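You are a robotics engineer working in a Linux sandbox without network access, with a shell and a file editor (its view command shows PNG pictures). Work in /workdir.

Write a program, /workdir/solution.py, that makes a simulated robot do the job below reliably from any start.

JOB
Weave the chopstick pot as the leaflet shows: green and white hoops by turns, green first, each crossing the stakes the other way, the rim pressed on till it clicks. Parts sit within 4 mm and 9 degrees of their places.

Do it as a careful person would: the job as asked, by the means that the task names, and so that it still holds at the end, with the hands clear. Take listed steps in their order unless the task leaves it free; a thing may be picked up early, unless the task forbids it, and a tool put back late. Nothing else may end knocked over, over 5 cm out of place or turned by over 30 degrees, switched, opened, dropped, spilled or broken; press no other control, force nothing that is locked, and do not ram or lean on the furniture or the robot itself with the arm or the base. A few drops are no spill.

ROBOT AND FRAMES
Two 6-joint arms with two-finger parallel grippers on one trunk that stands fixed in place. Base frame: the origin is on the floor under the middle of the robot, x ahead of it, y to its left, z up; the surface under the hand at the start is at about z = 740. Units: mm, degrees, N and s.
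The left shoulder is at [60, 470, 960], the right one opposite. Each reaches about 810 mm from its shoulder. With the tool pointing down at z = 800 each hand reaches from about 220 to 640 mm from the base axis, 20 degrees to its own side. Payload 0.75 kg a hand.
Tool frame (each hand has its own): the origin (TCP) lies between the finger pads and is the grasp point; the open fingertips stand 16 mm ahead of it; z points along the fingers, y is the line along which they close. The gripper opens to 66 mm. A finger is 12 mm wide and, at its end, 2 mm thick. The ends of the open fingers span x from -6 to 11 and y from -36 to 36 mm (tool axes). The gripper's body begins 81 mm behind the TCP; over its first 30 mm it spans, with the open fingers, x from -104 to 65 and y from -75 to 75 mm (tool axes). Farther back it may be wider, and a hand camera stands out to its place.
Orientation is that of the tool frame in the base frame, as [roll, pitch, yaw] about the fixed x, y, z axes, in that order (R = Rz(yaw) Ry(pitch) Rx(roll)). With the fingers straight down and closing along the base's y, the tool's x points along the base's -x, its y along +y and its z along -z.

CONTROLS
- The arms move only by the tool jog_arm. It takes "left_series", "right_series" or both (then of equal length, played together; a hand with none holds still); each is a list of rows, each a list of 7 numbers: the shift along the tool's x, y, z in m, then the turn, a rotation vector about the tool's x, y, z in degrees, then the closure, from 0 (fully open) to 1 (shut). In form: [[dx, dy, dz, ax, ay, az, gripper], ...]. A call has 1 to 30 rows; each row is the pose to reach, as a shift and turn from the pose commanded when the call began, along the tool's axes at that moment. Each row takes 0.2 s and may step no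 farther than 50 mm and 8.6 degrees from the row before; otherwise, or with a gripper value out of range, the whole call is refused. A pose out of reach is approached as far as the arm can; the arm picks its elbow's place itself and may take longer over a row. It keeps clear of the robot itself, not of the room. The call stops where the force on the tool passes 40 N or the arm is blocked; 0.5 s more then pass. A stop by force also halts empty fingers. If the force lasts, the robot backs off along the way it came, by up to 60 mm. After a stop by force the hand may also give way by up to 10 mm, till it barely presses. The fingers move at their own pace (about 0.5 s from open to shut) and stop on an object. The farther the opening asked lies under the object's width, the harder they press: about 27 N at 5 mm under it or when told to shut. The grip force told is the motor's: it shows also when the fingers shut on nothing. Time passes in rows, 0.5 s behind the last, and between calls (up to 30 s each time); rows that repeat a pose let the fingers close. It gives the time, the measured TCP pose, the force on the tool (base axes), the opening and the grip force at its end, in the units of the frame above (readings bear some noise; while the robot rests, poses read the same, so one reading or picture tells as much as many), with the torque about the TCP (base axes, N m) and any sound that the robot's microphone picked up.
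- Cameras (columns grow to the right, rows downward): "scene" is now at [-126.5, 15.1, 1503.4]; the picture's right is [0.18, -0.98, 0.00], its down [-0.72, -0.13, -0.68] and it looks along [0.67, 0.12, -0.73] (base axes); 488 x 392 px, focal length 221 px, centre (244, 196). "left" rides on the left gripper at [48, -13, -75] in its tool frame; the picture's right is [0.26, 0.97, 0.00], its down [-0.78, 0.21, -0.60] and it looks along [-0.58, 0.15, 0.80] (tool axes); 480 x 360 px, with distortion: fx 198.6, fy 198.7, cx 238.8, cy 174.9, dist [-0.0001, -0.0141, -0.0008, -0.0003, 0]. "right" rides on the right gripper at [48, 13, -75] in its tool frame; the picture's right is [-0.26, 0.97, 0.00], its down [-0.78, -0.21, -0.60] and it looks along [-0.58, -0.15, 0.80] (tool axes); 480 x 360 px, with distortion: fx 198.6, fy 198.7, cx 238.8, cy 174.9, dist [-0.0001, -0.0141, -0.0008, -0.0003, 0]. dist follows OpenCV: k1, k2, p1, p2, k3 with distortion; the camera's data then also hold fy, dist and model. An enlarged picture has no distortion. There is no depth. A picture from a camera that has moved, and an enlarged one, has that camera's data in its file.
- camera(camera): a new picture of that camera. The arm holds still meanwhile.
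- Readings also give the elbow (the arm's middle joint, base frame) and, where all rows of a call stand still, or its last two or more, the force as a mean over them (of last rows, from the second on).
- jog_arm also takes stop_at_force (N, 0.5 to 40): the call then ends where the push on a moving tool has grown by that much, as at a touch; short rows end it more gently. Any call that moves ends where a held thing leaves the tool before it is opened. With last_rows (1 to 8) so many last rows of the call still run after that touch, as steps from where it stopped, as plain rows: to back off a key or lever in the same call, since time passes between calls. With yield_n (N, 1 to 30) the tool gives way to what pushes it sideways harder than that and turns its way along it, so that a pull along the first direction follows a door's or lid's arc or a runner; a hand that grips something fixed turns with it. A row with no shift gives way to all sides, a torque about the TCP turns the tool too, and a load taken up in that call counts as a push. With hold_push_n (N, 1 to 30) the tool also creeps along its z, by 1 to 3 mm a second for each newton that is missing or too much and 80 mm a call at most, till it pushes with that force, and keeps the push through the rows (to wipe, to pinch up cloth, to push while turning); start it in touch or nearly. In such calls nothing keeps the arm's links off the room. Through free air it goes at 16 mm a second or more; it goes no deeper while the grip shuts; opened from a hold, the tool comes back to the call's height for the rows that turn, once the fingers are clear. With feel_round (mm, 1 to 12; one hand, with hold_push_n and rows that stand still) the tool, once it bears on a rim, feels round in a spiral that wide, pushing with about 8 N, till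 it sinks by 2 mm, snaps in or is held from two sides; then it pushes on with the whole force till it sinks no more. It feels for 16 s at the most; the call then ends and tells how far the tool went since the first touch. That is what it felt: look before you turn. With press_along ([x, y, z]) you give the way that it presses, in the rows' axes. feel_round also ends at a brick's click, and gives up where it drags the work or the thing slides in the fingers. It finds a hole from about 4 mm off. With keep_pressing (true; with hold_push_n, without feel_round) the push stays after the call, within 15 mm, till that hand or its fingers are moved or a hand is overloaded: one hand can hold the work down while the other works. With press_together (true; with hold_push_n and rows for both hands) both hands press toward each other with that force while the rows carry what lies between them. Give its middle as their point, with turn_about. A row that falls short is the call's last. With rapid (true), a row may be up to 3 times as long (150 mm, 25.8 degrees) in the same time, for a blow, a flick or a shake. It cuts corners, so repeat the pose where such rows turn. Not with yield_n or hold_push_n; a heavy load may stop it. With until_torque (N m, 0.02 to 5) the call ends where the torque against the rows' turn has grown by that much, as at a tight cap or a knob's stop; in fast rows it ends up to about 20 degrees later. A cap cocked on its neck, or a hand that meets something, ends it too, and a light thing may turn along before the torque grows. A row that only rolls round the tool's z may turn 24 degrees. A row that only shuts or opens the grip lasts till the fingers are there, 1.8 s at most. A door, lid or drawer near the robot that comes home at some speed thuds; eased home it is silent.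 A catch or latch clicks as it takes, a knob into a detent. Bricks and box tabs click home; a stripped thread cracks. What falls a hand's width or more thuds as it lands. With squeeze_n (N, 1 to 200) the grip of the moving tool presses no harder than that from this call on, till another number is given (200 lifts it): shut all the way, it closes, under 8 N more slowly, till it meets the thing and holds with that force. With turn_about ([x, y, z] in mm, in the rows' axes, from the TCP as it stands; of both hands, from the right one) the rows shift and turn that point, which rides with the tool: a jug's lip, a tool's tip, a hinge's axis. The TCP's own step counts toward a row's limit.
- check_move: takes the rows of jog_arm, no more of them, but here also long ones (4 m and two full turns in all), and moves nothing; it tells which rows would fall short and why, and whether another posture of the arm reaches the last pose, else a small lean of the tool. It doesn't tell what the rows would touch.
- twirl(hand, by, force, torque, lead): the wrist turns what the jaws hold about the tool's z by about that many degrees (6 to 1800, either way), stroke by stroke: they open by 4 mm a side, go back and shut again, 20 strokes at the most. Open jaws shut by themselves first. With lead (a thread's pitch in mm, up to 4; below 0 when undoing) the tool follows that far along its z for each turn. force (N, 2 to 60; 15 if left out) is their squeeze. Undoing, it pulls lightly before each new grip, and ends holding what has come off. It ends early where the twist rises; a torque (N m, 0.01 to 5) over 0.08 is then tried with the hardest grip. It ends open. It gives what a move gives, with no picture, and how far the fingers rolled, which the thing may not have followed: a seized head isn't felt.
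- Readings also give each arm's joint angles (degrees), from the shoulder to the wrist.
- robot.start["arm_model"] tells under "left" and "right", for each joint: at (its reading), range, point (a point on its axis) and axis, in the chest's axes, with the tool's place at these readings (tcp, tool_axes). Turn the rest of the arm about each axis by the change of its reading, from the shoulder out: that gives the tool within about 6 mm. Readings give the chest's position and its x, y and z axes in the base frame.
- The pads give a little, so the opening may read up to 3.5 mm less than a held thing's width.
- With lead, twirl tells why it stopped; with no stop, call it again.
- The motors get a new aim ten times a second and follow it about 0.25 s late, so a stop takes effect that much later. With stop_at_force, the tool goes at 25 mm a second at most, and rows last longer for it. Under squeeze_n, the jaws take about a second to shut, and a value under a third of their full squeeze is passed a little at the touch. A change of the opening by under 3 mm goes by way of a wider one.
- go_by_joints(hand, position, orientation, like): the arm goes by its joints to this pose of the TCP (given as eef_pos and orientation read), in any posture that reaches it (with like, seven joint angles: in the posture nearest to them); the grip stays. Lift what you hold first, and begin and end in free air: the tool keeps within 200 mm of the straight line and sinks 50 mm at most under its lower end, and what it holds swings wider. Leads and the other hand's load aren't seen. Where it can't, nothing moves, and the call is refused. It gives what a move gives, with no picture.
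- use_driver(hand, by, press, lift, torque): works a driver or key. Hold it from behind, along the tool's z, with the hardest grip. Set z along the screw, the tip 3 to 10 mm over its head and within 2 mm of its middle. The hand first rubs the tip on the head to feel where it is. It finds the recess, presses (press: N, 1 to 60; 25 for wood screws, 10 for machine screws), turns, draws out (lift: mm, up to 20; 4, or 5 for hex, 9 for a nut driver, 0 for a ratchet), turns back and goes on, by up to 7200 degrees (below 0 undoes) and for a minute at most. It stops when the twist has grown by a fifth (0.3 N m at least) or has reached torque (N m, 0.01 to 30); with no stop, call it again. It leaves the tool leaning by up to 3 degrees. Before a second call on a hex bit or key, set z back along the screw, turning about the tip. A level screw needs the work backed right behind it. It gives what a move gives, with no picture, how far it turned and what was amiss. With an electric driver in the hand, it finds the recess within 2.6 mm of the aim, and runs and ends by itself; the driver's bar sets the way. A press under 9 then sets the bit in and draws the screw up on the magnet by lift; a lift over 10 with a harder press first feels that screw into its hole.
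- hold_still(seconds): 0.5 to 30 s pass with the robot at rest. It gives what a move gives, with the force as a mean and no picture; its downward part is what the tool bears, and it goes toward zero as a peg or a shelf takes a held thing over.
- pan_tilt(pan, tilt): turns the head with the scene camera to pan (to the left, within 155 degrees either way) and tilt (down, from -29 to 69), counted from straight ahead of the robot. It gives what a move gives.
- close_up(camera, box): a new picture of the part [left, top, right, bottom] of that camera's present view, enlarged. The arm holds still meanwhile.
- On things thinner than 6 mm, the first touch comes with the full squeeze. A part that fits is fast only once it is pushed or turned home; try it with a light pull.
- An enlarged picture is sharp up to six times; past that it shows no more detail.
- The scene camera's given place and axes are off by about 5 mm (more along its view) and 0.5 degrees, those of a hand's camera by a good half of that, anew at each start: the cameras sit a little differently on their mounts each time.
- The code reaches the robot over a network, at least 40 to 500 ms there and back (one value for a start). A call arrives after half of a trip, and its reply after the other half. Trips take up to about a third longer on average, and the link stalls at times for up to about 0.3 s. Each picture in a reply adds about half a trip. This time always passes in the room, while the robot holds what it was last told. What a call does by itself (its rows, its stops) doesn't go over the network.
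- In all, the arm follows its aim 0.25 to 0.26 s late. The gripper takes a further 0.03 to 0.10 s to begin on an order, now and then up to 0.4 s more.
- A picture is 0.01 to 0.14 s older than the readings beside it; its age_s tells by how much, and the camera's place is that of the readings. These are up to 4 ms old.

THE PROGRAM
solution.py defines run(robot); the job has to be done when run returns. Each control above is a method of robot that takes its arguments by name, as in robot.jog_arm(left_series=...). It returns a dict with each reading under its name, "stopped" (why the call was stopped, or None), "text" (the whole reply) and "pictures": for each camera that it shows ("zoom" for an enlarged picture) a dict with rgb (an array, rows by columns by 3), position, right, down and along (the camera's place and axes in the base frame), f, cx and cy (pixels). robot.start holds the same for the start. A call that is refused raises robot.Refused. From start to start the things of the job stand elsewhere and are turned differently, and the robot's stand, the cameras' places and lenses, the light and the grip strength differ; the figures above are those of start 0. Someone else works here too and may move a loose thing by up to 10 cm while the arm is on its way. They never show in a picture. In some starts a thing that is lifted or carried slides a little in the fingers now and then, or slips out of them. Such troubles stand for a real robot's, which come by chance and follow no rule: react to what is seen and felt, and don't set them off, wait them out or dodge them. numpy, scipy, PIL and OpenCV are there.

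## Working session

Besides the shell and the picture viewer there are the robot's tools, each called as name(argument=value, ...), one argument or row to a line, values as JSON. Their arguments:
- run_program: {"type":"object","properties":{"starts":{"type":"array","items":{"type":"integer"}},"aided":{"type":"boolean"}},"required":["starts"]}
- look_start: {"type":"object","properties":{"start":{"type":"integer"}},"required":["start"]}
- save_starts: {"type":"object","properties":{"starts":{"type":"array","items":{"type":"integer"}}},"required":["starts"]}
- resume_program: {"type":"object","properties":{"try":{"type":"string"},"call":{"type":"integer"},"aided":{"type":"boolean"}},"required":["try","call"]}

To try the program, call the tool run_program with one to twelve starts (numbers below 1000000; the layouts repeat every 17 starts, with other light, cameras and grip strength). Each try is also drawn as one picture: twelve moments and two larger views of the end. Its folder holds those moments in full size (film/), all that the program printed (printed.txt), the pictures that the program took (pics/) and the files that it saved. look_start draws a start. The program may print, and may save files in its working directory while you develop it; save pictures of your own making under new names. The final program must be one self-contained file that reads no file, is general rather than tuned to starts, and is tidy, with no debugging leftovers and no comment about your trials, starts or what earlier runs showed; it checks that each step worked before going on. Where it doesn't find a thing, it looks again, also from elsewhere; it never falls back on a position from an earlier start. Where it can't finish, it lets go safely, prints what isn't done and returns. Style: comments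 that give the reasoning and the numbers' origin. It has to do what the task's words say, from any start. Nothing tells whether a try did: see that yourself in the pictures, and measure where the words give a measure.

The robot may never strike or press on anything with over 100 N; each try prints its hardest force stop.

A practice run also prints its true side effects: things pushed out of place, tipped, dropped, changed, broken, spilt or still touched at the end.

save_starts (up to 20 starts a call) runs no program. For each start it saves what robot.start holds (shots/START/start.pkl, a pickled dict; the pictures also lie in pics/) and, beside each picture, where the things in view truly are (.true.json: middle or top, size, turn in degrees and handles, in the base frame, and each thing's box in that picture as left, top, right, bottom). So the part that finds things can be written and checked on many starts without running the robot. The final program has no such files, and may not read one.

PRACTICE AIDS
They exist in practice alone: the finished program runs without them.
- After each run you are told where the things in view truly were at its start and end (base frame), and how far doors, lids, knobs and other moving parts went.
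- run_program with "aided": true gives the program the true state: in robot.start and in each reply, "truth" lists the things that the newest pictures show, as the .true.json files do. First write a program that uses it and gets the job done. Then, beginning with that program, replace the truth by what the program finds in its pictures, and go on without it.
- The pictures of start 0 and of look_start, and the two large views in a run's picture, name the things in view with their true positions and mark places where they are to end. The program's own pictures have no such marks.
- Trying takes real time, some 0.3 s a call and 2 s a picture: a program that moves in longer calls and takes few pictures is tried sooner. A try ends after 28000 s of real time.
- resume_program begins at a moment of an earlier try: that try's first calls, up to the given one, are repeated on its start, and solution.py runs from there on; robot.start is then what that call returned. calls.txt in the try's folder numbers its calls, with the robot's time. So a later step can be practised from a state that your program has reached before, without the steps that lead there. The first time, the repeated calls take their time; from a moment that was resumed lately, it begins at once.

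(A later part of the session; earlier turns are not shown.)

```bash
cd /workdir; cat src/b_view.py
```

```text
# ---------------------------------------------------------------- shapes

class Shape:
    """A solid lofted through rings of corners, each anticlockwise from above.

    The rings run up its outside; a hollow solid goes on down its inside.
    """

    def __init__(self, rings, hollow=False, spacing=3.):
        self.rings, self.corners = len(rings), np.vstack(rings)
        index = np.arange(len(self.corners)).reshape(len(rings), -1)
        pairs = list(zip(index, np.roll(index, -1, 0)))
        faces = [[a[i - 1], a[i], b[i], b[i - 1]]
                 for a, b in (pairs if hollow else pairs[:-1]) for i in range(len(a))]
        self.faces = np.array(faces if hollow else faces + [index[0][::-1], index[-1]])
        quads = self.corners[self.faces]
        self.middles = quads.mean(1)
        self.normals = np.cross(quads[:, 2] - quads[:, 0], quads[:, 3] - quads[:, 1])
        owner = {(f[i - 1], f[i]): k for k, f in enumerate(self.faces) for i in range(4)}
        marks, sides = [], []
        for (i, j), k in owner.items():
            a, b = self.corners[i], self.corners[j]
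            marks.append(line(a, b, max(1, round(norm(b - a) / spacing))))
            sides += [(k, owner[j, i])] * len(marks[-1])
        self.marks, self.sides = np.vstack(marks), np.array(sides)

    def outline(self, T, view):
        """Marks along the silhouette, running so that the solid is on their left."""
        facing = ((app(inv(T), view.place) - self.middles) * self.normals).sum(1) > 0
        return self.marks[facing[self.sides[:, 0]] & ~facing[self.sides[:, 1]]]


def line(a, b, count):
    """Marks (place and direction) spread along an edge."""
    a, b = np.array(a, float), np.array(b, float)
    t = (np.arange(count)[:, None] + .5) / count
    return np.c_[a + (b - a) * t, np.tile(unit(b - a), (count, 1))]


def loop(corners, spacing):
    return np.vstack([line(a, b, max(1, round(norm(b - a) / spacing)))
                      for a, b in zip(np.roll(corners, 1, 0), corners)])


def moved(T, marks):
    return np.c_[app(T, marks[:, :3]), marks[:, 3:] @ T[:3, :3].T]


def circle(radius, z, count=48):
    return np.array([radius * way(a) + [0, 0, z] for a in np.arange(count) * 360 / count])


def box(x, y, z):
    return np.array([[x, -y, z], [x, y, z], [-x, y, z], [-x, -y, z]], float)


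def hoop_ring(offset, z, outer=41.5, inner=34.5, long=8.5, short=7.5):
    """A hoop's 16 corners: flats outside and inside the stakes by turns, joined by slants."""
    flats = [(outer, long, 0), (inner, short, 45)]
    mid = np.array([rot([0, 0, 90 * k + turn]) @ [r, side * half, z]
                    for k in range(4) for r, half, turn in flats for side in (-1, 1)])
    out = np.cross(unit(mid - np.roll(mid, 1, 0)), [0, 0, 1])
    mitre = out + np.roll(out, -1, 0)
    return mid + offset * mitre / (mitre * out).sum(1)[:, None]


# ---------------------------------------------------------------- pictures

class View:
    """A picture without distortion, and the pose of its camera."""

    def __init__(self, picture):
        self.rgb = picture['rgb']
        self.f, self.centre = picture['f'], np.array([picture['cx'], picture['cy']]) - .5
        u, _, v = np.linalg.svd(np.c_[picture['right'], picture['down'], picture['along']])
        self.pose = pose(picture['position'], u @ v)
        # In logarithms, light and colour cast only add a constant; 12 tames the dark grain.
        self.log = np.log(cv2.GaussianBlur(self.rgb.astype(np.float32), (0, 0), .8) + 12)
        self.hidden = np.zeros(self.rgb.shape[:2], np.uint8)

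    @property
    def place(self):
        return self.pose[:3, 3]

    def pixel(self, points):
        c = (np.asarray(points, float) - self.place) @ self.pose[:3, :3]
        return self.centre + self.f * c[..., :2] / np.maximum(c[..., 2:], 1)

    def at(self, image, uv):
        grid = np.clip(uv, -9, 9999).astype(np.float32).reshape(len(uv), -1, 2)
        values = cv2.remap(image, grid, None, cv2.INTER_LINEAR, borderMode=cv2.BORDER_REPLICATE)
        return values.reshape(uv.shape[:-1] + image.shape[2:])

    def shows(self, uv):
        inside = (uv > 2).all(-1) & (uv < np.array(self.hidden.shape[::-1]) - 3).all(-1)
        return inside & (self.at(self.hidden, uv) == 0)

    def across(self, marks):
        """The marks' pixels and the directions to their left."""
        uv = self.pixel(marks[:, :3])
        along = unit(self.pixel(marks[:, :3] + .1 * marks[:, 3:]) - uv)
        return uv, np.c_[along[:, 1], -along[:, 0]]

    def edges(self, marks, reach, tone):
        """For each mark the best edge within reach pixels: its pixel, normal and weight.

        Only edges count at which the tone (weights of log red, green, blue) rises to the left.
        """
        uv, normal = self.across(marks)
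        steps = np.arange(-reach - 1, reach + 1.01, .5)
        probes = uv[:, None] + normal[:, None] * steps[:, None]
        profile = sum(self.at(self.log, probes + normal[:, None, ::-1] * [side, -side])
                      for side in (-1.5, 0, 1.5)) / 3
        slope = (profile[:, 2:] - profile[:, :-2]) @ tone
        before, here, after = slope[:, :-2], slope[:, 1:-1], slope[:, 2:]
        steps = steps[2:-2]
        # A slope of .02 a pixel is the grain's, one of .1 is a clear edge.
        clear = np.minimum(here / .1, 1) * ((here >= after) & (here > before) & (here > .02))
        best = np.arange(len(uv)), (clear * np.exp(-1.4 * (steps / reach) ** 2)).argmax(1)
        bend = np.minimum(before[best] - 2 * here[best] + after[best], -1e-6)
        offset = steps[best[1]] + np.clip(.25 * (before[best] - after[best]) / bend, -.5, .5)
        return uv + normal * offset[:, None], normal, clear[best] * self.shows(uv)

    def contrast(self, marks, poses, tone, width):
        """For each pose, how much the tone rises across the marks, over width mm a side."""
        image = self.log @ np.float32(tone)
        middle = moved(poses[len(poses) // 2], marks)
        normal = self.across(middle)[1] * np.maximum(width * self.f / norm(middle[:, :3] - self.place), 1.5)[:, None]
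        uv = self.pixel(np.einsum('kij,nj->kni', poses[:, :3, :3], marks[:, :3]) + poses[:, None, :3, 3])
        rise = self.at(image, uv + normal) - self.at(image, uv - normal)
        return (np.clip(rise, -.4, .4) * self.shows(uv)).sum(1)

    def behind(self, solids):
        """The same picture, with what lies behind the hulls of these point sets left out."""
        view = copy.copy(self)
        view.hidden = self.hidden.copy()
        for points in solids:
            hull = cv2.convexHull(np.clip(self.pixel(points), -9999, 9999).astype(np.int32))
            cv2.fillConvexPoly(view.hidden, hull, 1)
            cv2.polylines(view.hidden, [hull], True, 1, 7)
        return view

    def search(self, thing, middle, half, cell=2.5):
        """Rough (score, pose) of such things on the table within half of middle, best first.

        The picture is laid flat at the thing's height. Each of its spokes asks that the tone
        stands out at a first point against the others, and that those are bare table.
        """
        pad, count = int(abs(thing.spokes).max() / cell) + 1, int(half / cell)
        steps = np.arange(-count - pad, count + pad + .9, .5) * cell
        uv = self.pixel(np.stack(np.broadcast_arrays(
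            middle[0] + steps[:, None], middle[1] + steps, thing.top), -1))
        flat, seen = self.at(self.log, uv), self.shows(uv)[::2, ::2]
        tone = flat @ np.float32(thing.hue)
        size = 2 * round(2 * thing.slack / cell) + 1
        on = cv2.dilate(tone, cv2.getStructuringElement(cv2.MORPH_ELLIPSE, (size, size)))[::2, ::2]
        # The table's sheen lifts its log green by up to .3; the leaflet's paper lies .7 above.
        bright = flat[..., 1] > np.percentile(self.log[self.hidden == 0, 1], 30) + .5
        off = (tone + bright)[::2, ::2]
        scores = []
        for yaw in thing.headings:
            total = 0
            for spoke in np.rint(thing.spokes @ rot([0, 0, yaw])[:2, :2].T / cell).astype(int) + pad:
                first, *others = [np.s_[i:i + 2 * count + 1, j:j + 2 * count + 1] for i, j in spoke]
                rise = (on[first] - np.max([off[part] for part in others], 0)) / thing.rise
                total += np.tanh(4 * rise - 1.3) * (seen[first] & seen[others[0]])
            scores.append(cv2.blur(np.float32(total) / len(thing.spokes), (3, 3)))
        score, turn = np.max(scores, 0), np.argmax(scores, 0)
        found = []
        while score.max() > .3:
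            i, j = np.unravel_index(score.argmax(), score.shape)
            xy = middle[:2] + (np.array([i, j]) - count) * cell
            found.append((score[i, j], level(xy, thing.top, thing.headings[turn[i, j]])))
            cv2.circle(score, (int(j), int(i)), int(60 / cell), 0, -1)
        return found


# A model is a list of (view, marks_of, tone); marks_of(pose, view) gives marks in its frame.
Sighting = namedtuple('Sighting', 'pose share doubt')


def scan(model, starts, shifts, width):
    """Of all starts, each with all shifts, the pose whose outline has the most contrast."""
    tried = []
    for T in starts:
        values = sum(view.contrast(marks_of(T, view), T @ shifts, tone, width) for view, marks_of, tone in model)
        tried.append((values.max(), T @ shifts[values.argmax()]))
    return max(tried, key=lambda pair: pair[0])[1]


def fit(model, start, spread, reaches=(6, 5, 4, 3, 2, 2, 1.5)):
    """Lays a model onto the edges in pictures, the search narrowing through reaches (pixels).

    spread tells how far it may shift and turn from start along its own axes. Gives the pose,
    the share of the marks in view that lie on an edge, and the pose's covariance.
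    """
    x = np.zeros(6)
    prior = np.diag(1 / np.array(spread, float) ** 2)
    for reach in reaches:
        T = bump(start, x)
        views, marks = [part[0] for part in model], [marks_of(T, view) for view, marks_of, _ in model]
        found = [view.edges(moved(T, m), reach, tone) for (view, _, tone), m in zip(model, marks)]
        clear = np.concatenate([weight for _, _, weight in found])

        def gaps(x):
            T = bump(start, x)
            return np.concatenate([((view.pixel(app(T, m[:, :3])) - uv) * normal).sum(1)
                                   for view, m, (uv, normal, _) in zip(views, marks, found)])

        gap, slopes = slope_of(gaps, x)
        step = np.zeros(6)
        for _ in range(4):
            weight = clear / (1 + ((gap + slopes @ step) / (.25 * reach)) ** 2)
            known = slopes.T @ (slopes * weight[:, None])
            step = -np.linalg.solve(known + prior, slopes.T @ (weight * gap) + prior @ x)
        x = x + step
    hits = ((clear > 0) & (abs(gap + slopes @ step) < 1.2)).sum()
    shown = sum(view.shows(view.pixel(app(T, m[:, :3]))).sum() for view, m in zip(views, marks))
    # Neighbouring marks err alike, so they count half; the .001 keeps a ring's turn finite.
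    return Sighting(bump(start, x), hits / max(shown, 30), np.linalg.inv(known / 2 + .001 * np.eye(6)))
```

```bash
cd /workdir; cat src/c_arm.py
```

```text
# ---------------------------------------------------------------- arms

# Links, from robot.start["arm_model"]: shoulder to elbow, elbow to wrist, wrist to TCP.
UPPER, FORE, HAND = 305.9, 300., 199.8
# The middle of the fingertips. This and the finger's shape are from the hand cameras' pictures.
TIP = np.array([3., 0, 16])
# A finger: corners (x, y from its pad outward, z) of the wedge and of the knuckle behind it.
FINGER = [np.array([[x, y, z] for xs, ys, z in part for x in xs for y in ys], float) for part in (
    [((-3, 9), (-.5, 4), 17), ((-25, 19), (-.5, 25), -34)],
    [((-40, 19), (0, 25), -34), ((-45, 28), (5, 27), -43), ((-45, 28), (5, 30), -62)])]
# The edges of its outline: the back, the end and the lower side.
FINGER_EDGES = np.vstack([line([7.9, 3.3, 16], [13.7, 15.1, -12], 14), line([-1.65, .35, 16], [7.9, .35, 16], 12),
                          line([-11.6, 3, -12], [-1.65, .35, 16], 14)])
# Corners of the gripper's body, from the task's figures, and of its camera.
BODY = np.array([[x, side * y, z] for x, y, z in ((-104, 75, -81), (65, 75, -81), (80, 35, -56)) for side in (-1, 1)], float)
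TABLE = 740
# Height of the TCP on its way: the fingertips and a held ring clear the stakes by 30 mm.
CRUISE = 955
# x and z of the front edge of the robot's own deck, from check_move.
DECK = 160, 890
SHOULDER = np.eye(6)[1]


def clearance(T, opening, points):
    """How far the hand at pose T stays off these points, and its body off the table and the robot's own deck."""
    x, y, z = app(inv(T), points).T
    half = opening / 2
    behind, ahead, aside = (np.interp(z, [-81, -80, -56, -55, -35, -34, 17], sizes) for sizes in (
        [104, 45, 45, 45, 45, 25, 3], [80, 80, 80, 28, 28, 19, 9], [75, *[half + 30] * 4, half + 25, half + 4]))
    body = app(T, BODY)
    return min(np.max([-behind - x, x - ahead, abs(y) - aside, z - 17], 0).min(), body[:, 2].min() - TABLE,
               np.maximum(body[:, 0] - DECK[0], body[:, 2] - DECK[1]).min())


class Arm:
    """One arm with its camera, made to go where it is told to within a millimetre.

    Joints are counted as waist, shoulder, elbow, roll, wrist and spin. Two things stand
    between a command and the tool. Friction leaves each joint behind its aim by an amount
    that depends on the way it last moved (lag); the aims are led by that much. And the
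    readings are off by some degrees (errors); pictures of level things show by how much.
    """

    def __init__(self, robot, name):
        self.robot, self.name = robot, name
        self.side = 1 if name == 'left' else -1
        self.shoulder = np.array([60, 470 * self.side, 960.])
        self.heard = ''
        self.read(robot.start)
        self.aim, self.closure = self.forward(self.q), 0.
        first = View(robot.start['pictures'][name])
        self.lens = first.f, first.centre
        self.mount = self.told_mount = inv(self.aim) @ first.pose
        # Reading minus aim after moving up (first row) and down; refined with every move.
        self.lag = np.array([[-.15, -.2, 0, -.15, -.2, -.3], [.15, 2., .85, .15, .1, .3]])
        # The six joints' errors, and x, y and yaw of the thing in view; the task tells of 2 to 6 degrees.
        self.errors, self.doubt = np.zeros(9), np.diag([1.5, 1.5, 1.5, 3, 3, 3, 0, 0, 0]) ** 2
        self.keep_errors()
        # What the fingers hold, its pose in the tool's frame, and the opening that lets it go.
        self.held = self.hold = self.release = None

    # ---- kinematics

    def forward(self, q):
        upper = rot([0, 0, q[0]]) @ rot([0, q[1], 0])
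        fore = upper @ rot([0, q[2], 0])
        tool = fore @ rot([0, 0, q[3]]) @ rot([0, q[4], 0]) @ rot([0, 0, q[5]])
        return pose(self.shoulder + UPPER * upper[:, 2] + FORE * fore[:, 2] + HAND * tool[:, 2], tool)

    def wrist(self, T):
        return T[:3, 3] - HAND * T[:3, 2] - self.shoulder

    def backward(self, T):
        """Joints for a pose; one out of reach gives the stretched arm."""
        w = self.wrist(T)
        d = np.clip(norm(w), 50, UPPER + FORE - .01)
        shoulder = np.degrees(np.arctan2(norm(w[:2]), w[2])
                              - np.arccos((UPPER ** 2 + d * d - FORE ** 2) / (2 * UPPER * d)))
        elbow = np.degrees(np.arccos((d * d - UPPER ** 2 - FORE ** 2) / (2 * UPPER * FORE)))
        rest = (rot([0, 0, heading(w)]) @ rot([0, shoulder + elbow, 0])).T @ T[:3, :3]
        return np.r_[heading(w), shoulder, elbow, Rotation.from_matrix(rest).as_euler('ZYZ', degrees=True)]

    def joints(self, T):
        return self.backward(T) - self.errors[:6]

    @property
    def tool(self):
        return self.forward(self.q + self.errors[:6])

    def reaches(self, T, spare=10):
        """Whether a pose is within reach, with a bend left in the elbow and room in the joints.

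        The shoulder's range ends at 70 degrees, and the aims lead by up to 3.
        """
        q, w = self.joints(T), self.wrist(T)
        return (norm(w[:2]) > 150 and norm(w) < UPPER + FORE - spare
                and q[1] < 67 and abs(q[3]) < 80 and 12 < q[4] < 120 and abs(q[5]) < 160)

    def within(self, T):
        """The pose, drawn toward the shoulder as far as it takes to be in reach."""
        w = self.wrist(T)
        over = norm(w[:2]) - np.sqrt((UPPER + FORE - 10) ** 2 - w[2] ** 2)
        return pose(max(over, 0) * way(heading(-w))) @ T

    def distance(self, T):
        return norm(T[:2, 3] - self.shoulder[:2])

    def bearing(self, T):
        """Direction from a place toward the shoulder: the tool's yaw with no spin."""
        return heading(self.shoulder[:2] - T[:2, 3])

    # ---- seeing

    def camera(self, q, errors):
        return self.forward(q + errors[:6]) @ self.mount

    def vantage(self, T, distance, turn=0, lean=5):
        """The steepest pose from which the camera sees a place in front of the fingers."""
        sight = self.mount[:3, 3] + distance * unit(np.array([-.22, 0, 1]))
        turned = [down(self.bearing(T), a) @ rot([0, 0, turn]) for a in range(lean, -50, -5)]
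        poses = [pose(T[:3, 3] - R @ sight, R) for R in turned]
        return next((X for X in poses if self.reaches(X, 15) and X[2, 3] > CRUISE - 20),
                    self.within(poses[len(poses) // 2]))

    def look(self, points, fingers=False):
        """The closest enlargement that shows these points; the fingers are left out of it."""
        f, centre = self.lens
        c = app(inv(self.camera(self.q, self.errors)), np.reshape(points, (-1, 3)))
        size = np.array([480, 360])
        uv = np.clip(centre + f * c[:, :2] / np.maximum(c[:, 2:], 1), 0, size)
        half = size * np.clip((np.ptp(uv, axis=0) / size).max(), 1 / 6, .99) / 2
        middle = np.clip((uv.min(0) + uv.max(0)) / 2, half, size - half)
        reply = self.robot.close_up(camera=self.name, box=np.r_[middle - half, middle + half].tolist())
        view = View(reply['pictures']['zoom'])
        view.q = self.q = self.backward(view.pose @ inv(self.told_mount))
        view.pose, view.tool = self.camera(self.q, self.errors), self.tool
        return view if fingers else view.behind(app(view.tool, (part + [0, self.opening / 2, 0]) * [1, side, 1])
                                                for side in (-1, 1) for part in FINGER)

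    def find_mount(self):
        """The camera sits some millimetres off its told place; the fingers show by how much."""
        one = FINGER_EDGES + [0, self.opening / 2, 0, 0, 0, 0]
        marks = np.vstack([one, one * [1, -1, 1, -1, 1, -1]])
        view = self.look(app(self.tool, marks[:, :3] * [1.5, 1.2, 1]), fingers=True)
        model = [(view, lambda T, view: marks, np.array([0, 1., 0]))]
        rough = scan(model, [view.tool @ pose([0, 0, z]) for z in range(-8, 9, 2)], nudges((9, .8), (9, .8)), .6)
        seen = fit(model, rough, (4, 4, 4, .05, .05, .1))
        rec('mount', view, T=seen.pose, m=marks); log('mount', self.name, six(inv(view.tool) @ seen.pose), seen.share)  #D
        if seen.share > .7:
            self.mount = inv(seen.pose) @ view.tool @ self.mount
        return seen.share > .7

    def calibrate(self, view, seen, height, again=False):
        """Refines the errors (Kalman filter) from a level thing of known height.

        The errors change a little with posture, so each new thing starts from the base ones;
        again tells that it is the thing last seen, and hasn't moved. Returns its new pose.
        """
        relative = inv(view.pose) @ seen.pose
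        if not again:
            self.errors = self.base[0].copy()
            T = self.camera(view.q, self.errors) @ relative
            self.errors[6:] = *T[:2, 3], heading(T[:3, 0])
            self.doubt = self.base[1] + np.diag([.2] * 6 + [300, 300, 100]) ** 2

        def gaps(x):
            return six(inv(level(x[6:], height, x[8])) @ self.camera(view.q, x) @ relative)

        # What constant errors leave unexplained between near postures: .5 mm and .25 degrees.
        x, noise = self.errors, seen.doubt + np.diag([.5, .5, .5, .25, .25, .25]) ** 2
        for _ in range(2):
            gap, slopes = slope_of(gaps, x)
            gain = self.doubt @ slopes.T @ np.linalg.inv(slopes @ self.doubt @ slopes.T + noise)
            x = self.errors - gain @ (gap + slopes @ (self.errors - x))
        self.errors, self.doubt = x, self.doubt - gain @ slopes @ self.doubt
        return self.camera(view.q, x) @ relative

    def keep_errors(self):
        self.base = self.errors, np.pad(self.doubt[:6, :6], (0, 3))

    # ---- moving

    def read(self, reply):
        R = Rotation.from_euler('xyz', reply[self.name + '_orientation'], degrees=True).as_matrix()
        self.q = self.backward(pose(reply[self.name + '_eef_pos'], R))
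        self.force = np.array(reply[self.name + '_contact_force'])
        self.opening = reply[self.name + '_gripper_width']
        self.heard += reply.get('heard') or ''
        self.reply = reply

    def rise(self):
        """Goes up by the one control that takes a pose outright; from then on the aim is known."""
        self.aim = self.within(raised(self.forward(self.q), max(5, 1025 - self.tool[2, 3])))
        angles = Rotation.from_matrix(self.aim[:3, :3]).as_euler('xyz', degrees=True)
        self.read(self.robot.go_by_joints(hand=self.name, position=self.aim[:3, 3].tolist(), orientation=angles.tolist(),
                                          like=list(self.reply[self.name + '_joint angles'])))
        log('rise', self.name, self.q - self.backward(self.aim))  #D

    def recover(self):
        """Gets clear of the table, and sure of the aim again, which a stop leaves in doubt."""
        self.move(*self.lane(self.tool, 1020), step=15, free=False)
        self.rise()

    def send(self, aims):
        """Plays joint aims as rows of jog_arm. Returns whether it ran to the end."""
        poses, last = [], self.backward(self.aim)
        for q in aims:
            step = six(inv(self.forward(last)) @ self.forward(q))
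            count = int(max(norm(step[:3]) / 46, norm(step[3:]) / 8)) + 1
            poses += [self.forward(last + (q - last) * (i + 1) / count) for i in range(count)]
            last = q
        for i in range(0, len(poses), 30):
            rows = [[*(six(inv(self.aim) @ T) * ([.001] * 3 + [1] * 3)).tolist(), self.closure]
                    for T in poses[i:i + 30]]
            self.read(self.robot.jog_arm(**{self.name + '_series': rows}))
            self.aim = poses[i:i + 30][-1]
            note(self)  #D
            if self.reply['stopped'] or 'out of reach' in self.reply['text']:
                self.aim = self.forward(self.q)
                return False
        return True

    def follow(self, path, free=True):
        """Goes through joint readings, leading each joint by its lag.

        In free air it learns the lag, and a stop is a trouble.
        """
        path = np.array([self.q, *path])
        sense = np.sign(np.diff(path, axis=0)) * (np.ptp(path, axis=0) > .03)
        lead = sense * (self.lag[1] - self.lag[0]) / 2 - self.lag.mean(0)
        done = self.send([path[0] + lead[0], *(path[1:] + lead), path[-1] + lead[-1]])
        if free:
            if not done:
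                raise Trouble(f'the {self.name} arm was stopped: {self.reply["stopped"]}')
            rec('mv', kind='move', aim=path[-1] + lead[-1], q=self.q, sense=sense[-1], target=path[-1], arm=self.name)  #D
            miss = np.clip(self.q - path[-1], -1, 1)
            self.lag += miss * np.where(sense[-1] > 0, [[.4], [.2]], [[.2], [.4]]) * abs(sense[-1])

    def between(self, A, B, step):
        """Joint readings along the straight way from A to B, easing in and out."""
        first, last = self.joints(A), self.joints(B)
        count = int(1.3 * max(norm(B[:3, 3] - A[:3, 3]) / step, norm(last - first) / 7)) + 1
        path = []
        for t in np.arange(1, count + 1) / count:
            t = .5 * t + .25 - .25 * np.cos(np.pi * t)
            z = unit(A[:3, 2] * (1 - t) + B[:3, 2] * t)
            x = unit(np.cross([0, 1, 0], z))
            wrist = self.shoulder + self.wrist(A) * (1 - t) + self.wrist(B) * t
            q = self.joints(pose(wrist + HAND * z, np.c_[x, np.cross(z, x), z]))
            path.append(np.r_[q[:5], first[5] * (1 - t) + last[5] * t])
        return path

    def move(self, *poses, step=35, free=True):
        poses = [self.tool, *poses]
        self.follow([q for A, B in zip(poses, poses[1:]) for q in self.between(A, B, step)], free)

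    def lane(self, T, height=CRUISE):
        """The way from a pose up to a height."""
        rise = height - T[2, 3]
        return [self.within(raised(T, rise * t)) for t in (.4, 1) if rise > 5]

    def travel(self, T, height=CRUISE):
        """Up, across and down, so that nothing on the table is in the way."""
        self.move(*self.lane(self.tool, height), *self.lane(T, height)[::-1], T)

    def park(self):
        self.travel(pose([330, 470 * self.side, 1020], down(180)))

    def swing(self, point, depth):
        """Where a point (base frame) gets as the shoulder alone lowers it by depth, and the joints' change."""
        arm = point - self.shoulder
        reach = norm(arm[:2])
        return point + depth * np.r_[arm[:2] * arm[2] / reach ** 2, -1], SHOULDER * np.degrees(depth / reach)

    def miss(self, T, point):
        """Where a point (tool frame) would land if it sank now, and its height; both from where pose T has it."""
        now, goal = app(self.tool, point), app(T, point)
        return (self.swing(now, now[2] - goal[2])[0] - goal)[:2], now[2] - goal[2]

    def trim(self, T, point=TIP, near=1.2, height=0, tries=5):
        """Brings a point (tool frame) to where pose T has it, or to where it can sink there from that height.

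        On small steps the joints stick and then jump by 3 mm. A dying wobble leaves each in the middle
        of its play instead, with a scatter of .6 mm; the shoulder comes from above, as it will go on.
        Returns whether it got within near.
        """
        target = self.joints(T) - self.swing(app(T, point), height)[1]
        for _ in range(tries):
            sag, play = self.lag.mean(0), (self.lag[1] - self.lag[0]) / 2
            wobble = np.array([(play + size) * sense for size, sense in zip(
                (.5, .4, .3, .2, .1, 0, 0, 0), (-1, 1, -1, 1, -1, 1, 0, 0))])
            wobble[:, 1] = play[1] * np.array([-1, -1, -1, 1, 1, 1, 1, 1]) - [.9, .9, .9, .9, .45, 0, 0, 0]
            if not self.send(target - sag + wobble):
                raise Trouble(f'the {self.name} arm was stopped: {self.reply["stopped"]}')
            self.lag += .5 * np.clip(self.q - target, -1, 1)
            aside, above = self.miss(T, point)
            log('      trim', aside, above - height, self.q - target); rec('mv', kind='trim', aim=target - sag, q=self.q, arm=self.name)  #D
            if norm(aside) < near and abs(above - height) < 2:
                return True
        return False

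    def sink(self, point, depth):
        """Lowers a point (tool frame) by the shoulder alone, which strays least from its way."""
        change = self.swing(app(self.tool, point), depth)[1]
        aim = self.backward(self.aim)
        aim[1] = self.q[1] - self.lag[0, 1]
        self.send([aim + change * t for t in [*np.linspace(0, 1, int(depth / 3.5) + 2)[1:], 1]])

    def load(self, force, q):
        """How far the joints' aims must lead for the fingertips to press down with a force.

        Shoulder and elbow give by 1 degree for 5.6 N m. A lower aim for the tool would push sideways too.
        """
        lever = slope_of(lambda q: app(self.forward(q), TIP), q)[1][2] * 180 / np.pi / 1000
        return -force * lever / 5.6 * [0, 1, 1, 0, 0, 0]

    def press(self, force):
        self.follow([self.q + self.load(force, self.q) * t for t in (.3, .6, 1, 1.001, 1.002)], free=False)

    def set_jaws(self, opening):
        """The opening that the jaws take during the next move."""
        self.closure = float(np.clip(1 - opening / 66, 0, 1))

    def grip(self, opening):
        self.set_jaws(opening)
        self.send([self.q - self.lag.mean(0)] * 4)
```

```bash
cd /workdir; cat src/d_parts.py
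```

```text
# ---------------------------------------------------------------- the parts
# Sizes were measured in close pictures of the parts. A pose is that of the middle of the top.

def rays(*radii):
    return np.stack([circle(r, 0, 20)[:, :2] for r in radii], 1)


def grip_at(hold, depth, turn, lean, roll=0):
    """The tool's pose with its fingertips depth below a hold, closing along the hold's y.

    It leans about its closing axis, and rolls so that the fingers point toward the hold's y.
    """
    return hold @ pose([0, 0, -depth], rot([roll, 0, 0]) @ down(turn, lean)) @ pose(-TIP)


class Stake:
    """Thin along x, blunt at its lower end, and pointed over its top 8 mm."""
    name, length = 'stake', 151
    end = np.array([0., 0, -length])
    shape = Shape([box(1.25, 5.5, -length), box(1.25, 5.5, -8), box(.4, 2, 0)], spacing=1)
    # Bamboo is yellower than the foot and the table, whatever the shade.
    tone = np.array([-1, 2.2, -1])
    # (grip, opening): by its faces, or else by its edges, which lets the hand lean along the rack.
    # Deeper or wider, the fingers would push the stakes next to it.
    grips = ([(grip_at(spin(90), 20, turn, lean), 10) for turn in (0, 180) for lean in (0, -9, 9, -18, 18)]
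             + [(grip_at(np.eye(4), 20, turn, lean), 18) for turn in (0, 180) for lean in (-16, -20, -24)])

    @classmethod
    def part(cls, low, high):
        def marks_of(T, view):
            marks = cls.shape.outline(T, view)
            return marks[(marks[:, 2] >= low) & (marks[:, 2] <= high)]
        return marks_of

    def measure_top(self, view, T):
        model = [(view, self.part(-40, 0), self.tone)]
        T = scan(model, [T], nudges((8, .7), (8, .7)), .6)
        return fit(model, T, (3, 3, .7, 1, 1.5, 3), (6, 4, 3, 2, 2))

    def measure_held(self, arm, others):
        """The pads fix it in all but its swing about the closing axis, so only that is sought far."""
        views = [arm.look(app(arm.tool @ arm.hold, points)).behind(others)
                 for points in ([*box(20, 20, -self.length), [0, 0, -35]], self.end + [0, 0, 8])]
        T = views[0].tool @ arm.hold
        model = [(view, self.part(-self.length, -25), self.tone) for view in views]
        swing = abs(arm.hold[1, :2]) > .7
        T = scan(model, [T], nudges(None, None, None, *[(8, .25) if free else (1.5, .15) for free in swing]), .4)
        seen = fit(model, T, (*np.where(swing, .7, 1.2), .5, *np.where(swing, 3, .7), 1), (6, 4, 3, 2, 2))
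        rec('held', views[0], T=seen.pose, kind='Stake', share=seen.share); rec('end', views[1], T=seen.pose, kind='Stake')  #D
        return seen._replace(pose=inv(views[0].tool) @ seen.pose)

    def pieces(self):
        return [self.shape.corners]


class Thing:
    """Something on the table.

    top: the height of its top. period: the turn after which it looks the same. tone and rise:
    how, and by how much, it stands out from the red-brown table. For spokes, slack and
    headings, see View.search.
    """
    slack, headings, turns, least_share = 3, (0,), (0,), .6

    def __init__(self):
        # Its pose, and the errors with which each arm last saw it.
        self.pose, self.errors = None, {}

    @property
    def hue(self):
        return self.tone

    def model(self, view, T=None):
        """What to fit; given a rough pose, without what is hidden there."""
        return [(view, self.shape.outline, self.tone)]

    def measure(self, view, T):
        """Its sighting, from a pose that is right to within 7 mm across and 8 % in range."""
        starts = [pose((T[:3, 3] - view.place) * far) @ T @ spin(turn)
                  for far in (0, -.04, .04, -.08, .08) for turn in (0, -4, 4)]
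        T = scan(self.model(view), starts, nudges((7, 1.4), (7, 1.4)), 1)
        # The search for edges begins 2.5 mm to each side.
        first = max(6, round(2.5 * view.f / norm(T[:3, 3] - view.place)))
        return fit(self.model(view, T), T, (10, 10, 10, 4, 4, 5), (first, first, 6, 5, 4, 3, 2, 2, 1.5))

    def find(self, view, near, half):
        """Sightings of such things within half of a place, the nearest first."""
        found = []
        for _, T in view.search(self, near[:3, 3], half)[:5]:
            T = scan(self.model(view), [T @ spin(turn) for turn in self.turns], nudges((6, 2), (6, 2)), 1.5)
            found.append(self.measure(view, T))
        return sorted(filter(self.sure, found), key=lambda seen: apart(seen.pose, near))

    def sure(self, seen):
        """True outlines are found to two thirds or more, those of look-alikes to a half at most."""
        return seen.share > self.least_share and abs(seen.pose[2, 3] - self.top) < 25 and tilt(seen.pose) < 12

    def level(self, T):
        """The nearest pose in which it lies on the table."""
        return level(T[:2, 3], self.top, heading(T[:3, 0]))

    def solid(self):
        """Points on it for the hand to keep clear of."""
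        return app(self.pose, circle(self.radius, 0, 24))

    def room(self, points):
        """Distance from its edge, as seen from above."""
        return norm(points - self.pose[:2, 3]) - self.radius

    def around(self, margin):
        return app(self.pose, circle(self.radius + margin, 0, 12))


class Ring(Thing):
    """A hoop or the rim. It is gripped by the upper half of its wall; a hold's y points inward."""
    rolls = (0,)

    def grips(self, holds, lean):
        """Pairs of the tool's pose on the ring, and the ring's pose in the tool once the jaws have shut."""
        return [(grip_at(hold, 7 - roll / 26, turn, lean, roll), inv(grip_at(hold, 7, turn, lean)))
                for hold in holds for turn in (0, 180) for roll in self.rolls if np.hypot(lean, roll) < 42]

    @property
    def opening(self):
        return self.wall + 15

    def pieces(self):
        corners = self.shape.corners.reshape(self.shape.rings, -1, 3)
        return [corners[:, [i - 1, i]].reshape(-1, 3) for i in range(corners.shape[1])]

    def measure_held(self, arm, others):
        view = arm.look(app(arm.tool @ arm.hold, np.vstack([circle(52, z, 12) for z in (5, -20)])))
        # It may have swung about the fingertips, mostly about the closing axis.
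        tips = view.tool @ pose(TIP)
        starts = [bump(tips, [0, 0, 0, *turns]) @ pose(-TIP) @ arm.hold
                  for turns in itertools.product((0, -4, 4), (0, -5, 5, -10, 10, -15, 15), (0, -4, 4))]
        T = scan(self.model(view), starts, nudges((3, 1), (3, 1), (4, 2)), .7)
        seen = fit(self.model(view), T, (4, 4, 4, 6, 6, 6), (8, 6, 4, 3, 2, 2, 1.5))
        rec('held', view, T=seen.pose, kind=type(self).__name__, share=seen.share)  #D
        return seen._replace(pose=inv(view.tool) @ seen.pose)


class Hoop(Ring):
    """Its x points at a flat that runs outside a stake."""
    radius, period, wall, height, pitch = 43, 90, 1.4, 14.3, 15
    top = TABLE + height
    shape = Shape([hoop_ring(.69, -height), hoop_ring(.69, 0), hoop_ring(-.69, 0), hoop_ring(-.69, -height)], True)
    spokes, slack, turns = rays(39, 57, 21), 6, range(0, 90, 5)
    # The slants lie between stakes; the flats don't, and serve only to move it on the table.
    holds = [spin(90 * k) @ level((35.6, 13.8 * s), 0, 90 + 48 * s) for k in range(4) for s in (-1, 1)]
    other_holds = [spin(90 * k) @ level((41.5, 0), 0, 90) for k in range(4)]
    # A rolled hand reaches farther; the pads then tip the thin wall up square to them.
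    rolls = (0, 10, 18, 26, 34)


class Green(Hoop):
    name, tone, rise = 'green hoop', np.array([-1, .6, 0]), .5


class White(Hoop):
    name, tone, rise = 'white hoop', np.array([-.6, 0, 1.]), .55
    # The tone is blind to shadows, but takes green for white.
    hue = np.array([0, 0, 1.])


class Rim(Ring):
    """It has a funnelled groove underneath, which takes the stakes at any turn."""
    name, tone, rise = 'rim', np.array([0, 1., -1]), 1
    radius, period, wall, height = 44.25, 1, 12.5, 14
    top = TABLE + height
    shape = Shape([circle(r, z) for r, z in ((44.25, -14), (44.25, -2), (42.25, 0),
                                              (33.75, 0), (31.75, -2), (31.75, -14))], True, 9)
    spokes = rays(38, 58, 19)
    holds, other_holds = [spin(a) @ level((38, 0), 0, 90) for a in range(0, 360, 20)], []


class Holder(Thing):
    """A block with eight slots for stakes, some of them filled."""

    def __init__(self, filled=()):
        super().__init__()
        self.filled = set(filled)

    def seat(self, k):
        """The pose of a stake in slot k."""
        return self.slots[k] @ pose([0, 0, Stake.length - self.depth])

    def outline(self, T, view):
        return np.vstack([self.edge] + [moved(self.slots[k], self.mouth) for k in range(8) if k not in self.filled])

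    def cover(self):
        """Solids that stand on it and hide a part of it."""
        return [np.vstack([app(self.slots[k], box(1.25, 5.5, 0)), app(self.seat(k), box(1.25 + self.sway, 5.5, 0))])
                for k in self.filled]

    def model(self, view, T=None):
        return [(view if T is None else view.behind(app(T, c) for c in self.cover()), self.outline, self.tone)]

    def solid(self):
        columns = [app(self.seat(k), box(1.25 + self.sway, 5.5, z))
                   for k in self.filled for z in np.linspace(self.depth - Stake.length, 0, 12)]
        return app(self.pose, np.vstack([self.edge[:, :3]] + columns))


class Rack(Holder):
    """Its slots are wide, so the tops of its stakes sway by 3 mm along the row."""
    name, tone, rise = 'rack', np.array([0, 1, -.5]), .17
    # The leaflet's edge is as bright and straight, but not as yellow.
    hue = np.array([0, 1, -.85])
    top, period, depth, sway = TABLE + 30, 180, 24, 3.5
    slots = [pose([28 * k - 98, 0, 0]) for k in range(8)]
    # As many marks on an end as on a side: only the ends tell where it is along its length.
    corners = box(115, 22.1, 0)
    edge = np.vstack([line(a, b, 50) for a, b in zip(np.roll(corners, 1, 0), corners)])
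    mouth = loop(box(1.85, 6.4, 0)[::-1], 3)
    spokes = np.array([[[x, 12 * s], [x, 38 * s]] for x in range(-105, 106, 30) for s in (-1, 1)]
                      + [[[108 * s, y], [132 * s, y]] for s in (-1, 1) for y in (-12, -4, 4, 12)])
    slack, headings, least_share = 4, range(0, 180, 5), .78

    def room(self, points):
        return off_line(points, *app(self.pose, [[-100, 0, 0], [100, 0, 0]])[:, :2]) - 25

    def around(self, margin):
        return app(self.pose, box(115 + margin, 22 + margin, 0))


class Pot(Holder):
    """The foot, and what has been built on it."""
    name, tone, rise = 'foot', np.array([.5, .5, 0]), .45
    top, radius, period, depth, sway = TABLE + 26, 50, 45, 22, .5
    tips = Stake.length - depth
    slots = [spin(45 * k) @ pose([38, 0, 0]) for k in range(8)]
    # The bevel round its top, and each slot's mouth and throat.
    edge = np.vstack([loop(circle(50, -2, 96), 9), loop(circle(48, 0, 96), 9)])
    mouth = np.vstack([loop(box(2.37, 6.75, 0)[::-1], 2), loop(box(1.37, 5.75, -1.2)[::-1], 2)])
    spokes, turns = np.vstack([rays(44, 66), rays(20, 66)]), range(0, 45, 3)

    def __init__(self):
        super().__init__()
        self.rings = []

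    def place(self, n):
        """Where hoop n ends; each is turned by one stake against the one below."""
        return level((0, 0), Hoop.pitch * (n + 1), 45 * n)

    def cover(self):
        hoops = [app(self.place(n), Hoop.shape.corners) for n in range(len(self.rings))]
        return super().cover() + ([np.vstack(hoops)] if hoops else [])

    def tops(self, T, view):
        return np.vstack([moved(self.seat(k), Stake.part(-13, 0)(T @ self.seat(k), view)) for k in self.filled])

    def model(self, view, T=None):
        """Once all stakes stand, it is their tops that matter."""
        # From the fourth hoop on they are seen against green rather than against the foot.
        tone = Stake.tone if len(self.rings) < 4 else np.array([.3, 1.2, -1.5])
        return super().model(view, T) + [(view, self.tops, tone)] * (len(self.filled) == 8)

    def around(self, margin):
        heights = (0, self.tips) if len(self.filled) == 8 else (0,)
        return app(self.pose, np.vstack([circle(self.radius + margin - z / 12, z, 12) for z in heights]))
```

```bash
cd /workdir; sed -n 1,330p src/e_job.py
```

```text
# ---------------------------------------------------------------- the job

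# The leaflet's order, after the stakes.
WEAVE = [Green, White] * 4 + [Rim]
# Middles of the pictures that cover the table within the arms' reach, each 230 mm to all sides.
SPOTS = {'left': [(480, 150), (280, 230), (430, 520), (260, 560), (600, 480), (600, 180), (430, 0),
                  (200, 200), (330, 60), (430, 340), (200, 400), (430, 700)],
         'right': [(430, -200), (260, -180), (600, -170), (430, -400), (260, -20), (260, -350), (600, -350)]}
# With a stake hanging straight, the left arm works well up to this far from its shoulder.
NEAR_ENOUGH = 525


class Lost(Trouble):
    """A thing isn't where it was: the table has to be looked over again."""


def cheapest(options, what):
    """The rest of the option (cost, ...) that costs least."""
    best = min(options, key=lambda option: option[0], default=(np.inf,))
    if best[0] == np.inf:
        raise Lost(f'no way to {what}')
    return best[1:]


class Job:
    """What is known of the table and the pot, and the steps that lead on from there.

    The left arm builds the pot. The right one brings it what lies out of its reach.
    """

    def __init__(self, robot):
        self.arms = self.left, self.right = Arm(robot, 'left'), Arm(robot, 'right')
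        self.busy = None
        self.pot, self.rack, self.rings = Pot(), Rack(range(8)), []
        self.ready = self.surveyed = self.clicked = self.ferrying = False
        # Places that are surely on the table, and the way that the foot is to be dragged.
        self.places = self.corridor = None
        # How far a stake lands from where it was poised; learnt from every miss.
        self.drift = None

    @property
    def things(self):
        return [thing for thing in (self.pot, self.rack, *self.rings) if thing.pose is not None]

    def step(self):
        holding = [arm for arm in self.arms if arm.held]
        if not self.ready:
            self.get_ready()
        elif not self.surveyed:
            self.survey()
        elif holding:
            arm, = holding
            if isinstance(arm.held, Stake):
                self.plant()
            elif not self.ferrying:
                self.weave()
            else:
                self.lay_down(arm)
        elif not self.pot.filled and self.left.distance(self.pot.pose) > NEAR_ENOUGH:
            self.fetch_foot()
        elif len(self.pot.filled) < 8:
            self.take_stake()
        elif len(self.pot.rings) < len(WEAVE):
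            self.take_next_ring()
        else:
            self.press_rim()

    # ---- looking

    def use(self, arm, thing=None):
        """Clears the table for one arm, which takes up the errors with which it last saw a thing."""
        if self.busy not in (None, arm):
            self.busy.park()
        self.busy = arm
        arm.errors = (thing.errors if thing else {}).get(arm.name, arm.base[0])

    def look(self, arm, points):
        view = arm.look(points)
        return view.behind(app(view.tool @ arm.hold, piece) for piece in arm.held.pieces()) if arm.held else view

    def place(self, arm, thing, view, seen, again=False):
        """Takes a sighting as a thing's pose, in the one of its like turns that is nearest to the old."""
        if thing.pose is not None:
            turn = heading((inv(seen.pose) @ thing.pose)[:3, 0])
            seen = seen._replace(pose=seen.pose @ spin(turn - wrap(turn, thing.period)))
        old = thing.pose  #D
        thing.pose = arm.calibrate(view, seen, thing.top, again)
        thing.errors[arm.name] = arm.errors
        log('    see', arm.name, thing.name, six(thing.pose), 'moved', old is not None and six(inv(old) @ seen.pose), round(seen.share, 2), arm.errors[:6])  #D

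    def see(self, arm, thing, again=False):
        """Measures a thing from where the hand is."""
        view = self.look(arm, thing.around(10))
        seen = thing.measure(view, thing.pose)
        rec('see', view, T=seen.pose, T0=thing.pose, thing=copy.deepcopy(thing), share=seen.share)  #D
        if not thing.sure(seen):
            view = self.look(arm, thing.around(55))
            seen = next(iter(thing.find(view, thing.pose, 40)), None)
            rec('refind', view, T=seen and seen.pose, T0=thing.pose, thing=copy.deepcopy(thing))  #D
            if seen is None:
                raise Lost(f'the {thing.name} is not where it was')
        self.place(arm, thing, view, seen, again)
        return view

    def see_held(self, arm):
        """Measures how the thing sits in the fingers. Returns whether it was seen there."""
        seen = arm.held.measure_held(arm, [app(self.pot.pose, solid) for solid in self.pot.cover()])
        log('    held', arm.held.name, six(inv(arm.hold) @ seen.pose), round(seen.share, 2), arm.opening)  #D
        if seen.share > .55:
            arm.hold = seen.pose
        return seen.share > .55

    def overlook(self, arm, xy):
        spot = level(xy, TABLE + 15)
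        self.use(arm)
        arm.travel(arm.vantage(spot, 420))
        view = self.look(arm, app(spot, circle(230, 0, 12)))
        rec('over', view, spot=spot, arm=arm.name)  #D
        return view, spot

    def get_ready(self):
        for arm in self.arms:
            arm.rise()
        self.busy = self.left
        self.study(self.right, White())
        self.study(self.left, self.pot)
        self.ready = True

    def study(self, arm, thing):
        """Finds the arm's errors by seeing one thing with the hand turned three ways."""
        mounted = False
        for xy in SPOTS[arm.name]:
            view, spot = self.overlook(arm, xy)
            if not mounted:
                mounted = arm.find_mount()
                view.pose = arm.camera(view.q, arm.errors)
            rims = Rim().find(view, spot, 230)
            found = [seen for seen in thing.find(view, spot, 230) if all(apart(seen.pose, rim.pose) > 50 for rim in rims)]
            if found and mounted:
                break
        else:
            raise Trouble(f'found no {thing.name}')
        thing.pose = thing.level(min(found, key=lambda seen: abs(arm.distance(seen.pose) - 430)).pose)
        for count, (turn, distance) in enumerate(((0, 300), (80, 260), (-80, 260), (0, 240))):
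            # Aslant, because seen along its axis a ring looks the same whichever way it is tilted.
            arm.travel(arm.vantage(thing.pose, distance, turn, lean=-15))
            self.see(arm, thing, again=count > 0)
        arm.keep_errors()
        log('studied', arm.name, arm.errors, np.sqrt(np.diag(arm.doubt)))  #D

    def missing(self, found):
        """The kinds of which fewer have been found than the pot still needs."""
        have = [type(thing) for thing in found + self.pot.rings + [arm.held for arm in self.arms]]
        return [kind for kind in (Pot, Rack, Rim, Green, White) if have.count(kind) < max(1, WEAVE.count(kind))]

    def survey(self):
        """Looks the table over, till everything is found."""
        found, spots = [], [(arm, xy) for arm in self.arms for xy in SPOTS[arm.name]]
        while spots and self.missing(found):
            # The white hoops and the rim mostly lie to the right, the rest to the left.
            side = self.left if {Pot, Rack, Green} & set(self.missing(found)) else self.right
            arm, xy = spots.pop(next((i for i, (arm, _) in enumerate(spots) if arm is side), 0))
            view, spot = self.overlook(arm, xy)
            for kind in self.missing(found):
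                if arm is self.right and issubclass(kind, Holder):
                    continue
                for seen in {Pot: self.pot, Rack: self.rack}.get(kind, kind()).find(view, spot, 230):
                    # The rim comes first, as its edges can pass for a white hoop's.
                    if kind in self.missing(found) and all(other.room(seen.pose[:2, 3]) > 10 for other in found):
                        thing = {Pot: self.pot, Rack: self.rack}.get(kind, kind())
                        self.place(arm, thing, view, seen)
                        thing.pose = thing.level(thing.pose)
                        found.append(thing)
        self.rings = [thing for thing in found if isinstance(thing, Ring)]
        if self.missing(found):
            raise Lost(f'found no {self.missing(found)[0].name}')
        if self.places is None:
            self.chart()
        self.surveyed = True

    def chart(self):
        """Whatever lies between the parts is table."""
        hull = cv2.convexHull(np.float32([thing.pose[:2, 3] for thing in self.things]))
        grid = itertools.product(range(150, 800, 15), range(-500, 800, 15))
        self.places = np.array([xy for xy in grid if cv2.pointPolygonTest(hull, xy, False) > 0], float)

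    # ---- planning

    def solids(self, but=None):
        return np.vstack([thing.solid() for thing in self.things if thing is not but])

    def strain(self, arm, T, opening, solids, least=8, lift=35):
        """How awkward a pose is: leaning, turned, stretched or near to things. Infinite if it can't be had."""
        if not (arm.reaches(T) and arm.reaches(raised(T, lift))):
            return np.inf
        room, q = clearance(T, opening, solids), arm.joints(T)
        if room < least:
            return np.inf
        return 180 - tilt(T) + abs(q[5]) / 15 + max(0, 45 - q[2]) / 3 + max(0, 3 * least - room) * 16 / least

    def best_grip(self, arm, ring, T, holds, leans):
        """(cost, tool on the ring, ring in the tool) for a ring at pose T; the camera's side shows it best."""
        solids = self.solids(but=ring)
        return min(((self.strain(arm, T @ G, ring.opening, solids) + abs(lean) / 2 + 4 * (hold[1, 3] * arm.side > 0), G, hold)
                    for lean in leans for G, hold in ring.grips(holds, lean)), key=lambda option: option[0])

    def weaving_grip(self, ring, T):
        """Leaning by over 15 degrees, the camera would lose sight of the foot."""
        return self.best_grip(self.left, ring, T, ring.holds, (0, -8, 8, -15, 15))

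    def best_place(self, arm, ring, hold):
        """(cost, pose) of a free place for a ring so held, where the left arm gets at it well."""
        others, solids = [thing for thing in self.things if thing is not ring], self.solids(but=ring)
        room = np.min([thing.room(self.places) for thing in others], 0) - ring.radius
        # The hand needs 135 mm from the middle of the pot to come down beside its stakes.
        off_pot = off_line(self.places, *(self.corridor or [self.pot.pose[:2, 3]] * 2))
        far, own = (norm(self.places - some.shoulder[:2]) for some in (self.left, arm))
        costs = np.maximum(0, abs(far - 430) - 110) / 2 + np.maximum(0, 30 - room) + np.maximum(0, 170 - off_pot) / 4 + own / 100
        costs[(room < 12) | (off_pot < 135) | (np.maximum(far, own) > 680) | (norm(self.places - ring.pose[:2, 3]) < 40)] = np.inf
        for i in np.argsort(costs)[:np.isfinite(costs).sum()]:
            T = level(self.places[i], ring.top)
            T = T @ spin(arm.bearing(T) - heading(hold[0, :2]))
            cost, T = min(((self.strain(arm, T @ spin(turn) @ inv(hold), ring.opening, solids), T @ spin(turn))
                           for turn in range(-120, 121, 20)), key=lambda option: option[0])
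            if cost < np.inf:
                # If the left arm can't weave it from there, it must at least be able to bring it nearer.
                onward = self.weaving_grip(ring, T)[0]
                if onward == np.inf and arm is self.right:
                    onward = 60 + self.best_grip(self.left, ring, T, ring.holds + ring.other_holds, (-20, -30))[0]
                if onward < np.inf:
                    return costs[i] + cost + onward, T
        return np.inf, None

    def ferry(self, ring):
        """Takes a ring up to lay it down elsewhere; the more the hand leans, the farther it gets."""
        options = []
        for arm, lean in itertools.product(self.arms, (0, -12, -22, -30)):
            cost, G, hold = self.best_grip(arm, ring, ring.pose, ring.holds + ring.other_holds, [lean])
            if cost < np.inf:
                options.append((cost + self.best_place(arm, ring, hold)[0], arm, G, hold))
        self.take_ring(ring, *cheapest(options, f'move a {ring.name}'), ferrying=True)

    # ---- the foot

    def plan_drag(self):
        """The goal for the foot, the hand's pose on it and the rings that are in the way.

        If the hand has no room to lean all the way there, the goal is only a first stage.
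        """
        arm, start, solids = self.left, self.pot.pose[:2, 3], self.rack.solid()
        far = norm(self.places - arm.shoulder[:2])
        options = []
        for goal, distance in zip(self.places, far):
            path = np.linspace(start, goal, 8)
            room = self.rack.room(path) - Pot.radius
            if 415 < distance < max(505, arm.distance(self.pot.pose) - 50) and room.min() > min(12, room[0] - 1) and room[-1] > 25:
                rooms = [ring.room(path) - Pot.radius for ring in self.rings]
                blockers = [ring for ring, room in zip(self.rings, rooms) if room.min() < min(10, room[0] - 1) or room[-1] < 30]
                tight = sum(max(0, 50 - room[-1]) for room in rooms if room[-1] >= 30)
                short = (distance > 505) * (400 + 3 * (distance - 505))
                options.append((150 * len(blockers) + norm(goal - start) + 2 * tight + short, goal, blockers))
        for _, goal, blockers in sorted(options, key=lambda option: option[0]):
            # Pressing ahead of the middle, so that the foot trails and doesn't slew.
            touches = [level(start + ahead * unit(goal - start), Pot.top, arm.bearing(self.pot.pose)) for ahead in (15, 30)]
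            hands = [grip_at(touch, 0, turn, lean) for touch in touches
                     for turn in range(-60, 61, 20) for lean in range(0, -41, -5)]
            hands = [T for T in hands if arm.reaches(T)]
            costs = [max(self.strain(arm, pose([*(goal - start) * t, 0]) @ T, 30, solids) for t in (0, .3, .6, 1)) for T in hands]
            if min(costs, default=np.inf) < np.inf:
                return goal, hands[np.argmin(costs)], blockers
        raise Lost('no way to bring the foot within reach')

    def fetch_foot(self):
        """The foot is too wide to grip, so the fingertips press on its top and draw it nearer."""
        arm, pot = self.left, self.pot
        goal, T, blockers = self.plan_drag()
        log('drag', pot.pose[:2, 3], goal, 'lean', 180 - tilt(T), [ring.name for ring in blockers])  #D
        self.corridor = pot.pose[:2, 3], goal
        if blockers:
            return self.ferry(blockers[0])
        G = inv(pot.pose) @ T
        self.use(arm, pot)
        arm.set_jaws(30)
        arm.travel(raised(T, 35))
        self.see(arm, pot)
        T = pot.pose @ G
        arm.move(raised(T, 10), step=12)
        arm.trim(raised(T, 10), near=3)
        arm.move(T, step=4, free=False)
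        arm.press(10)
        shift = np.r_[goal - pot.pose[:2, 3], 0]
        start = arm.tool
        log('  touch', six(inv(T) @ start), arm.force)  #D
        steps = np.linspace(0, 1, int(norm(shift) / 8) + 2)[1:]
        path = [arm.joints(pose(shift * t) @ start) for t in steps]
        arm.follow([q + arm.load(10, q) for q in path], free=False)
        log('  dragged', six(inv(pose(shift) @ T) @ arm.tool), arm.force)  #D
        pot.pose = pose([*(arm.tool - start)[:2, 3], 0]) @ pot.pose
        arm.move(raised(arm.tool, 35), step=12, free=False)
        self.corridor = None
        arm.set_jaws(66)
        arm.travel(arm.vantage(pot.pose, 260))
        pot.errors, pot.pose = {}, level(pot.pose[:2, 3], pot.top)
        view = self.look(arm, pot.around(70))
        found = pot.find(view, pot.pose, 60)
        if not found:
            raise Lost('the foot is not where it was drawn to')
        self.place(arm, pot, view, found[0])

    # ---- the stakes

    def best_slot(self, hold, opening):
        """(cost, slot, turn) for a stake so held. Far slots come first, so no stake stands in the way in."""
        arm, pot, solids = self.left, self.pot, self.solids()
        options = []
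        for k, turn in itertools.product(set(range(8)) - pot.filled, (0, 180)):
            T = pot.pose @ pot.seat(k) @ spin(turn) @ inv(hold)
            # A stake between the camera and the slot hides it.
            camera, mouth = (T @ self.left.mount)[:2, 3], (pot.pose @ pot.slots[k])[:2, 3]
            hidden = sum(off_line((pot.pose @ pot.slots[j])[:2, 3], mouth, camera) < 9 for j in pot.filled)
            cost = self.strain(arm, T, opening, solids, least=1.5, lift=45) + 15 * hidden
            options.append((cost - arm.distance(pot.pose @ pot.slots[k]), k, turn))
        return min(options)

    def see_top(self, arm, T):
        view = arm.look(app(T, np.vstack([box(14, 14, 5), box(14, 14, -35)])))
        seen = Stake().measure_top(view, T)
        rec('top', view, T=seen.pose, kind='Stake', share=seen.share); log('    top', six(inv(T) @ seen.pose), round(seen.share, 2))  #D
        return seen
```

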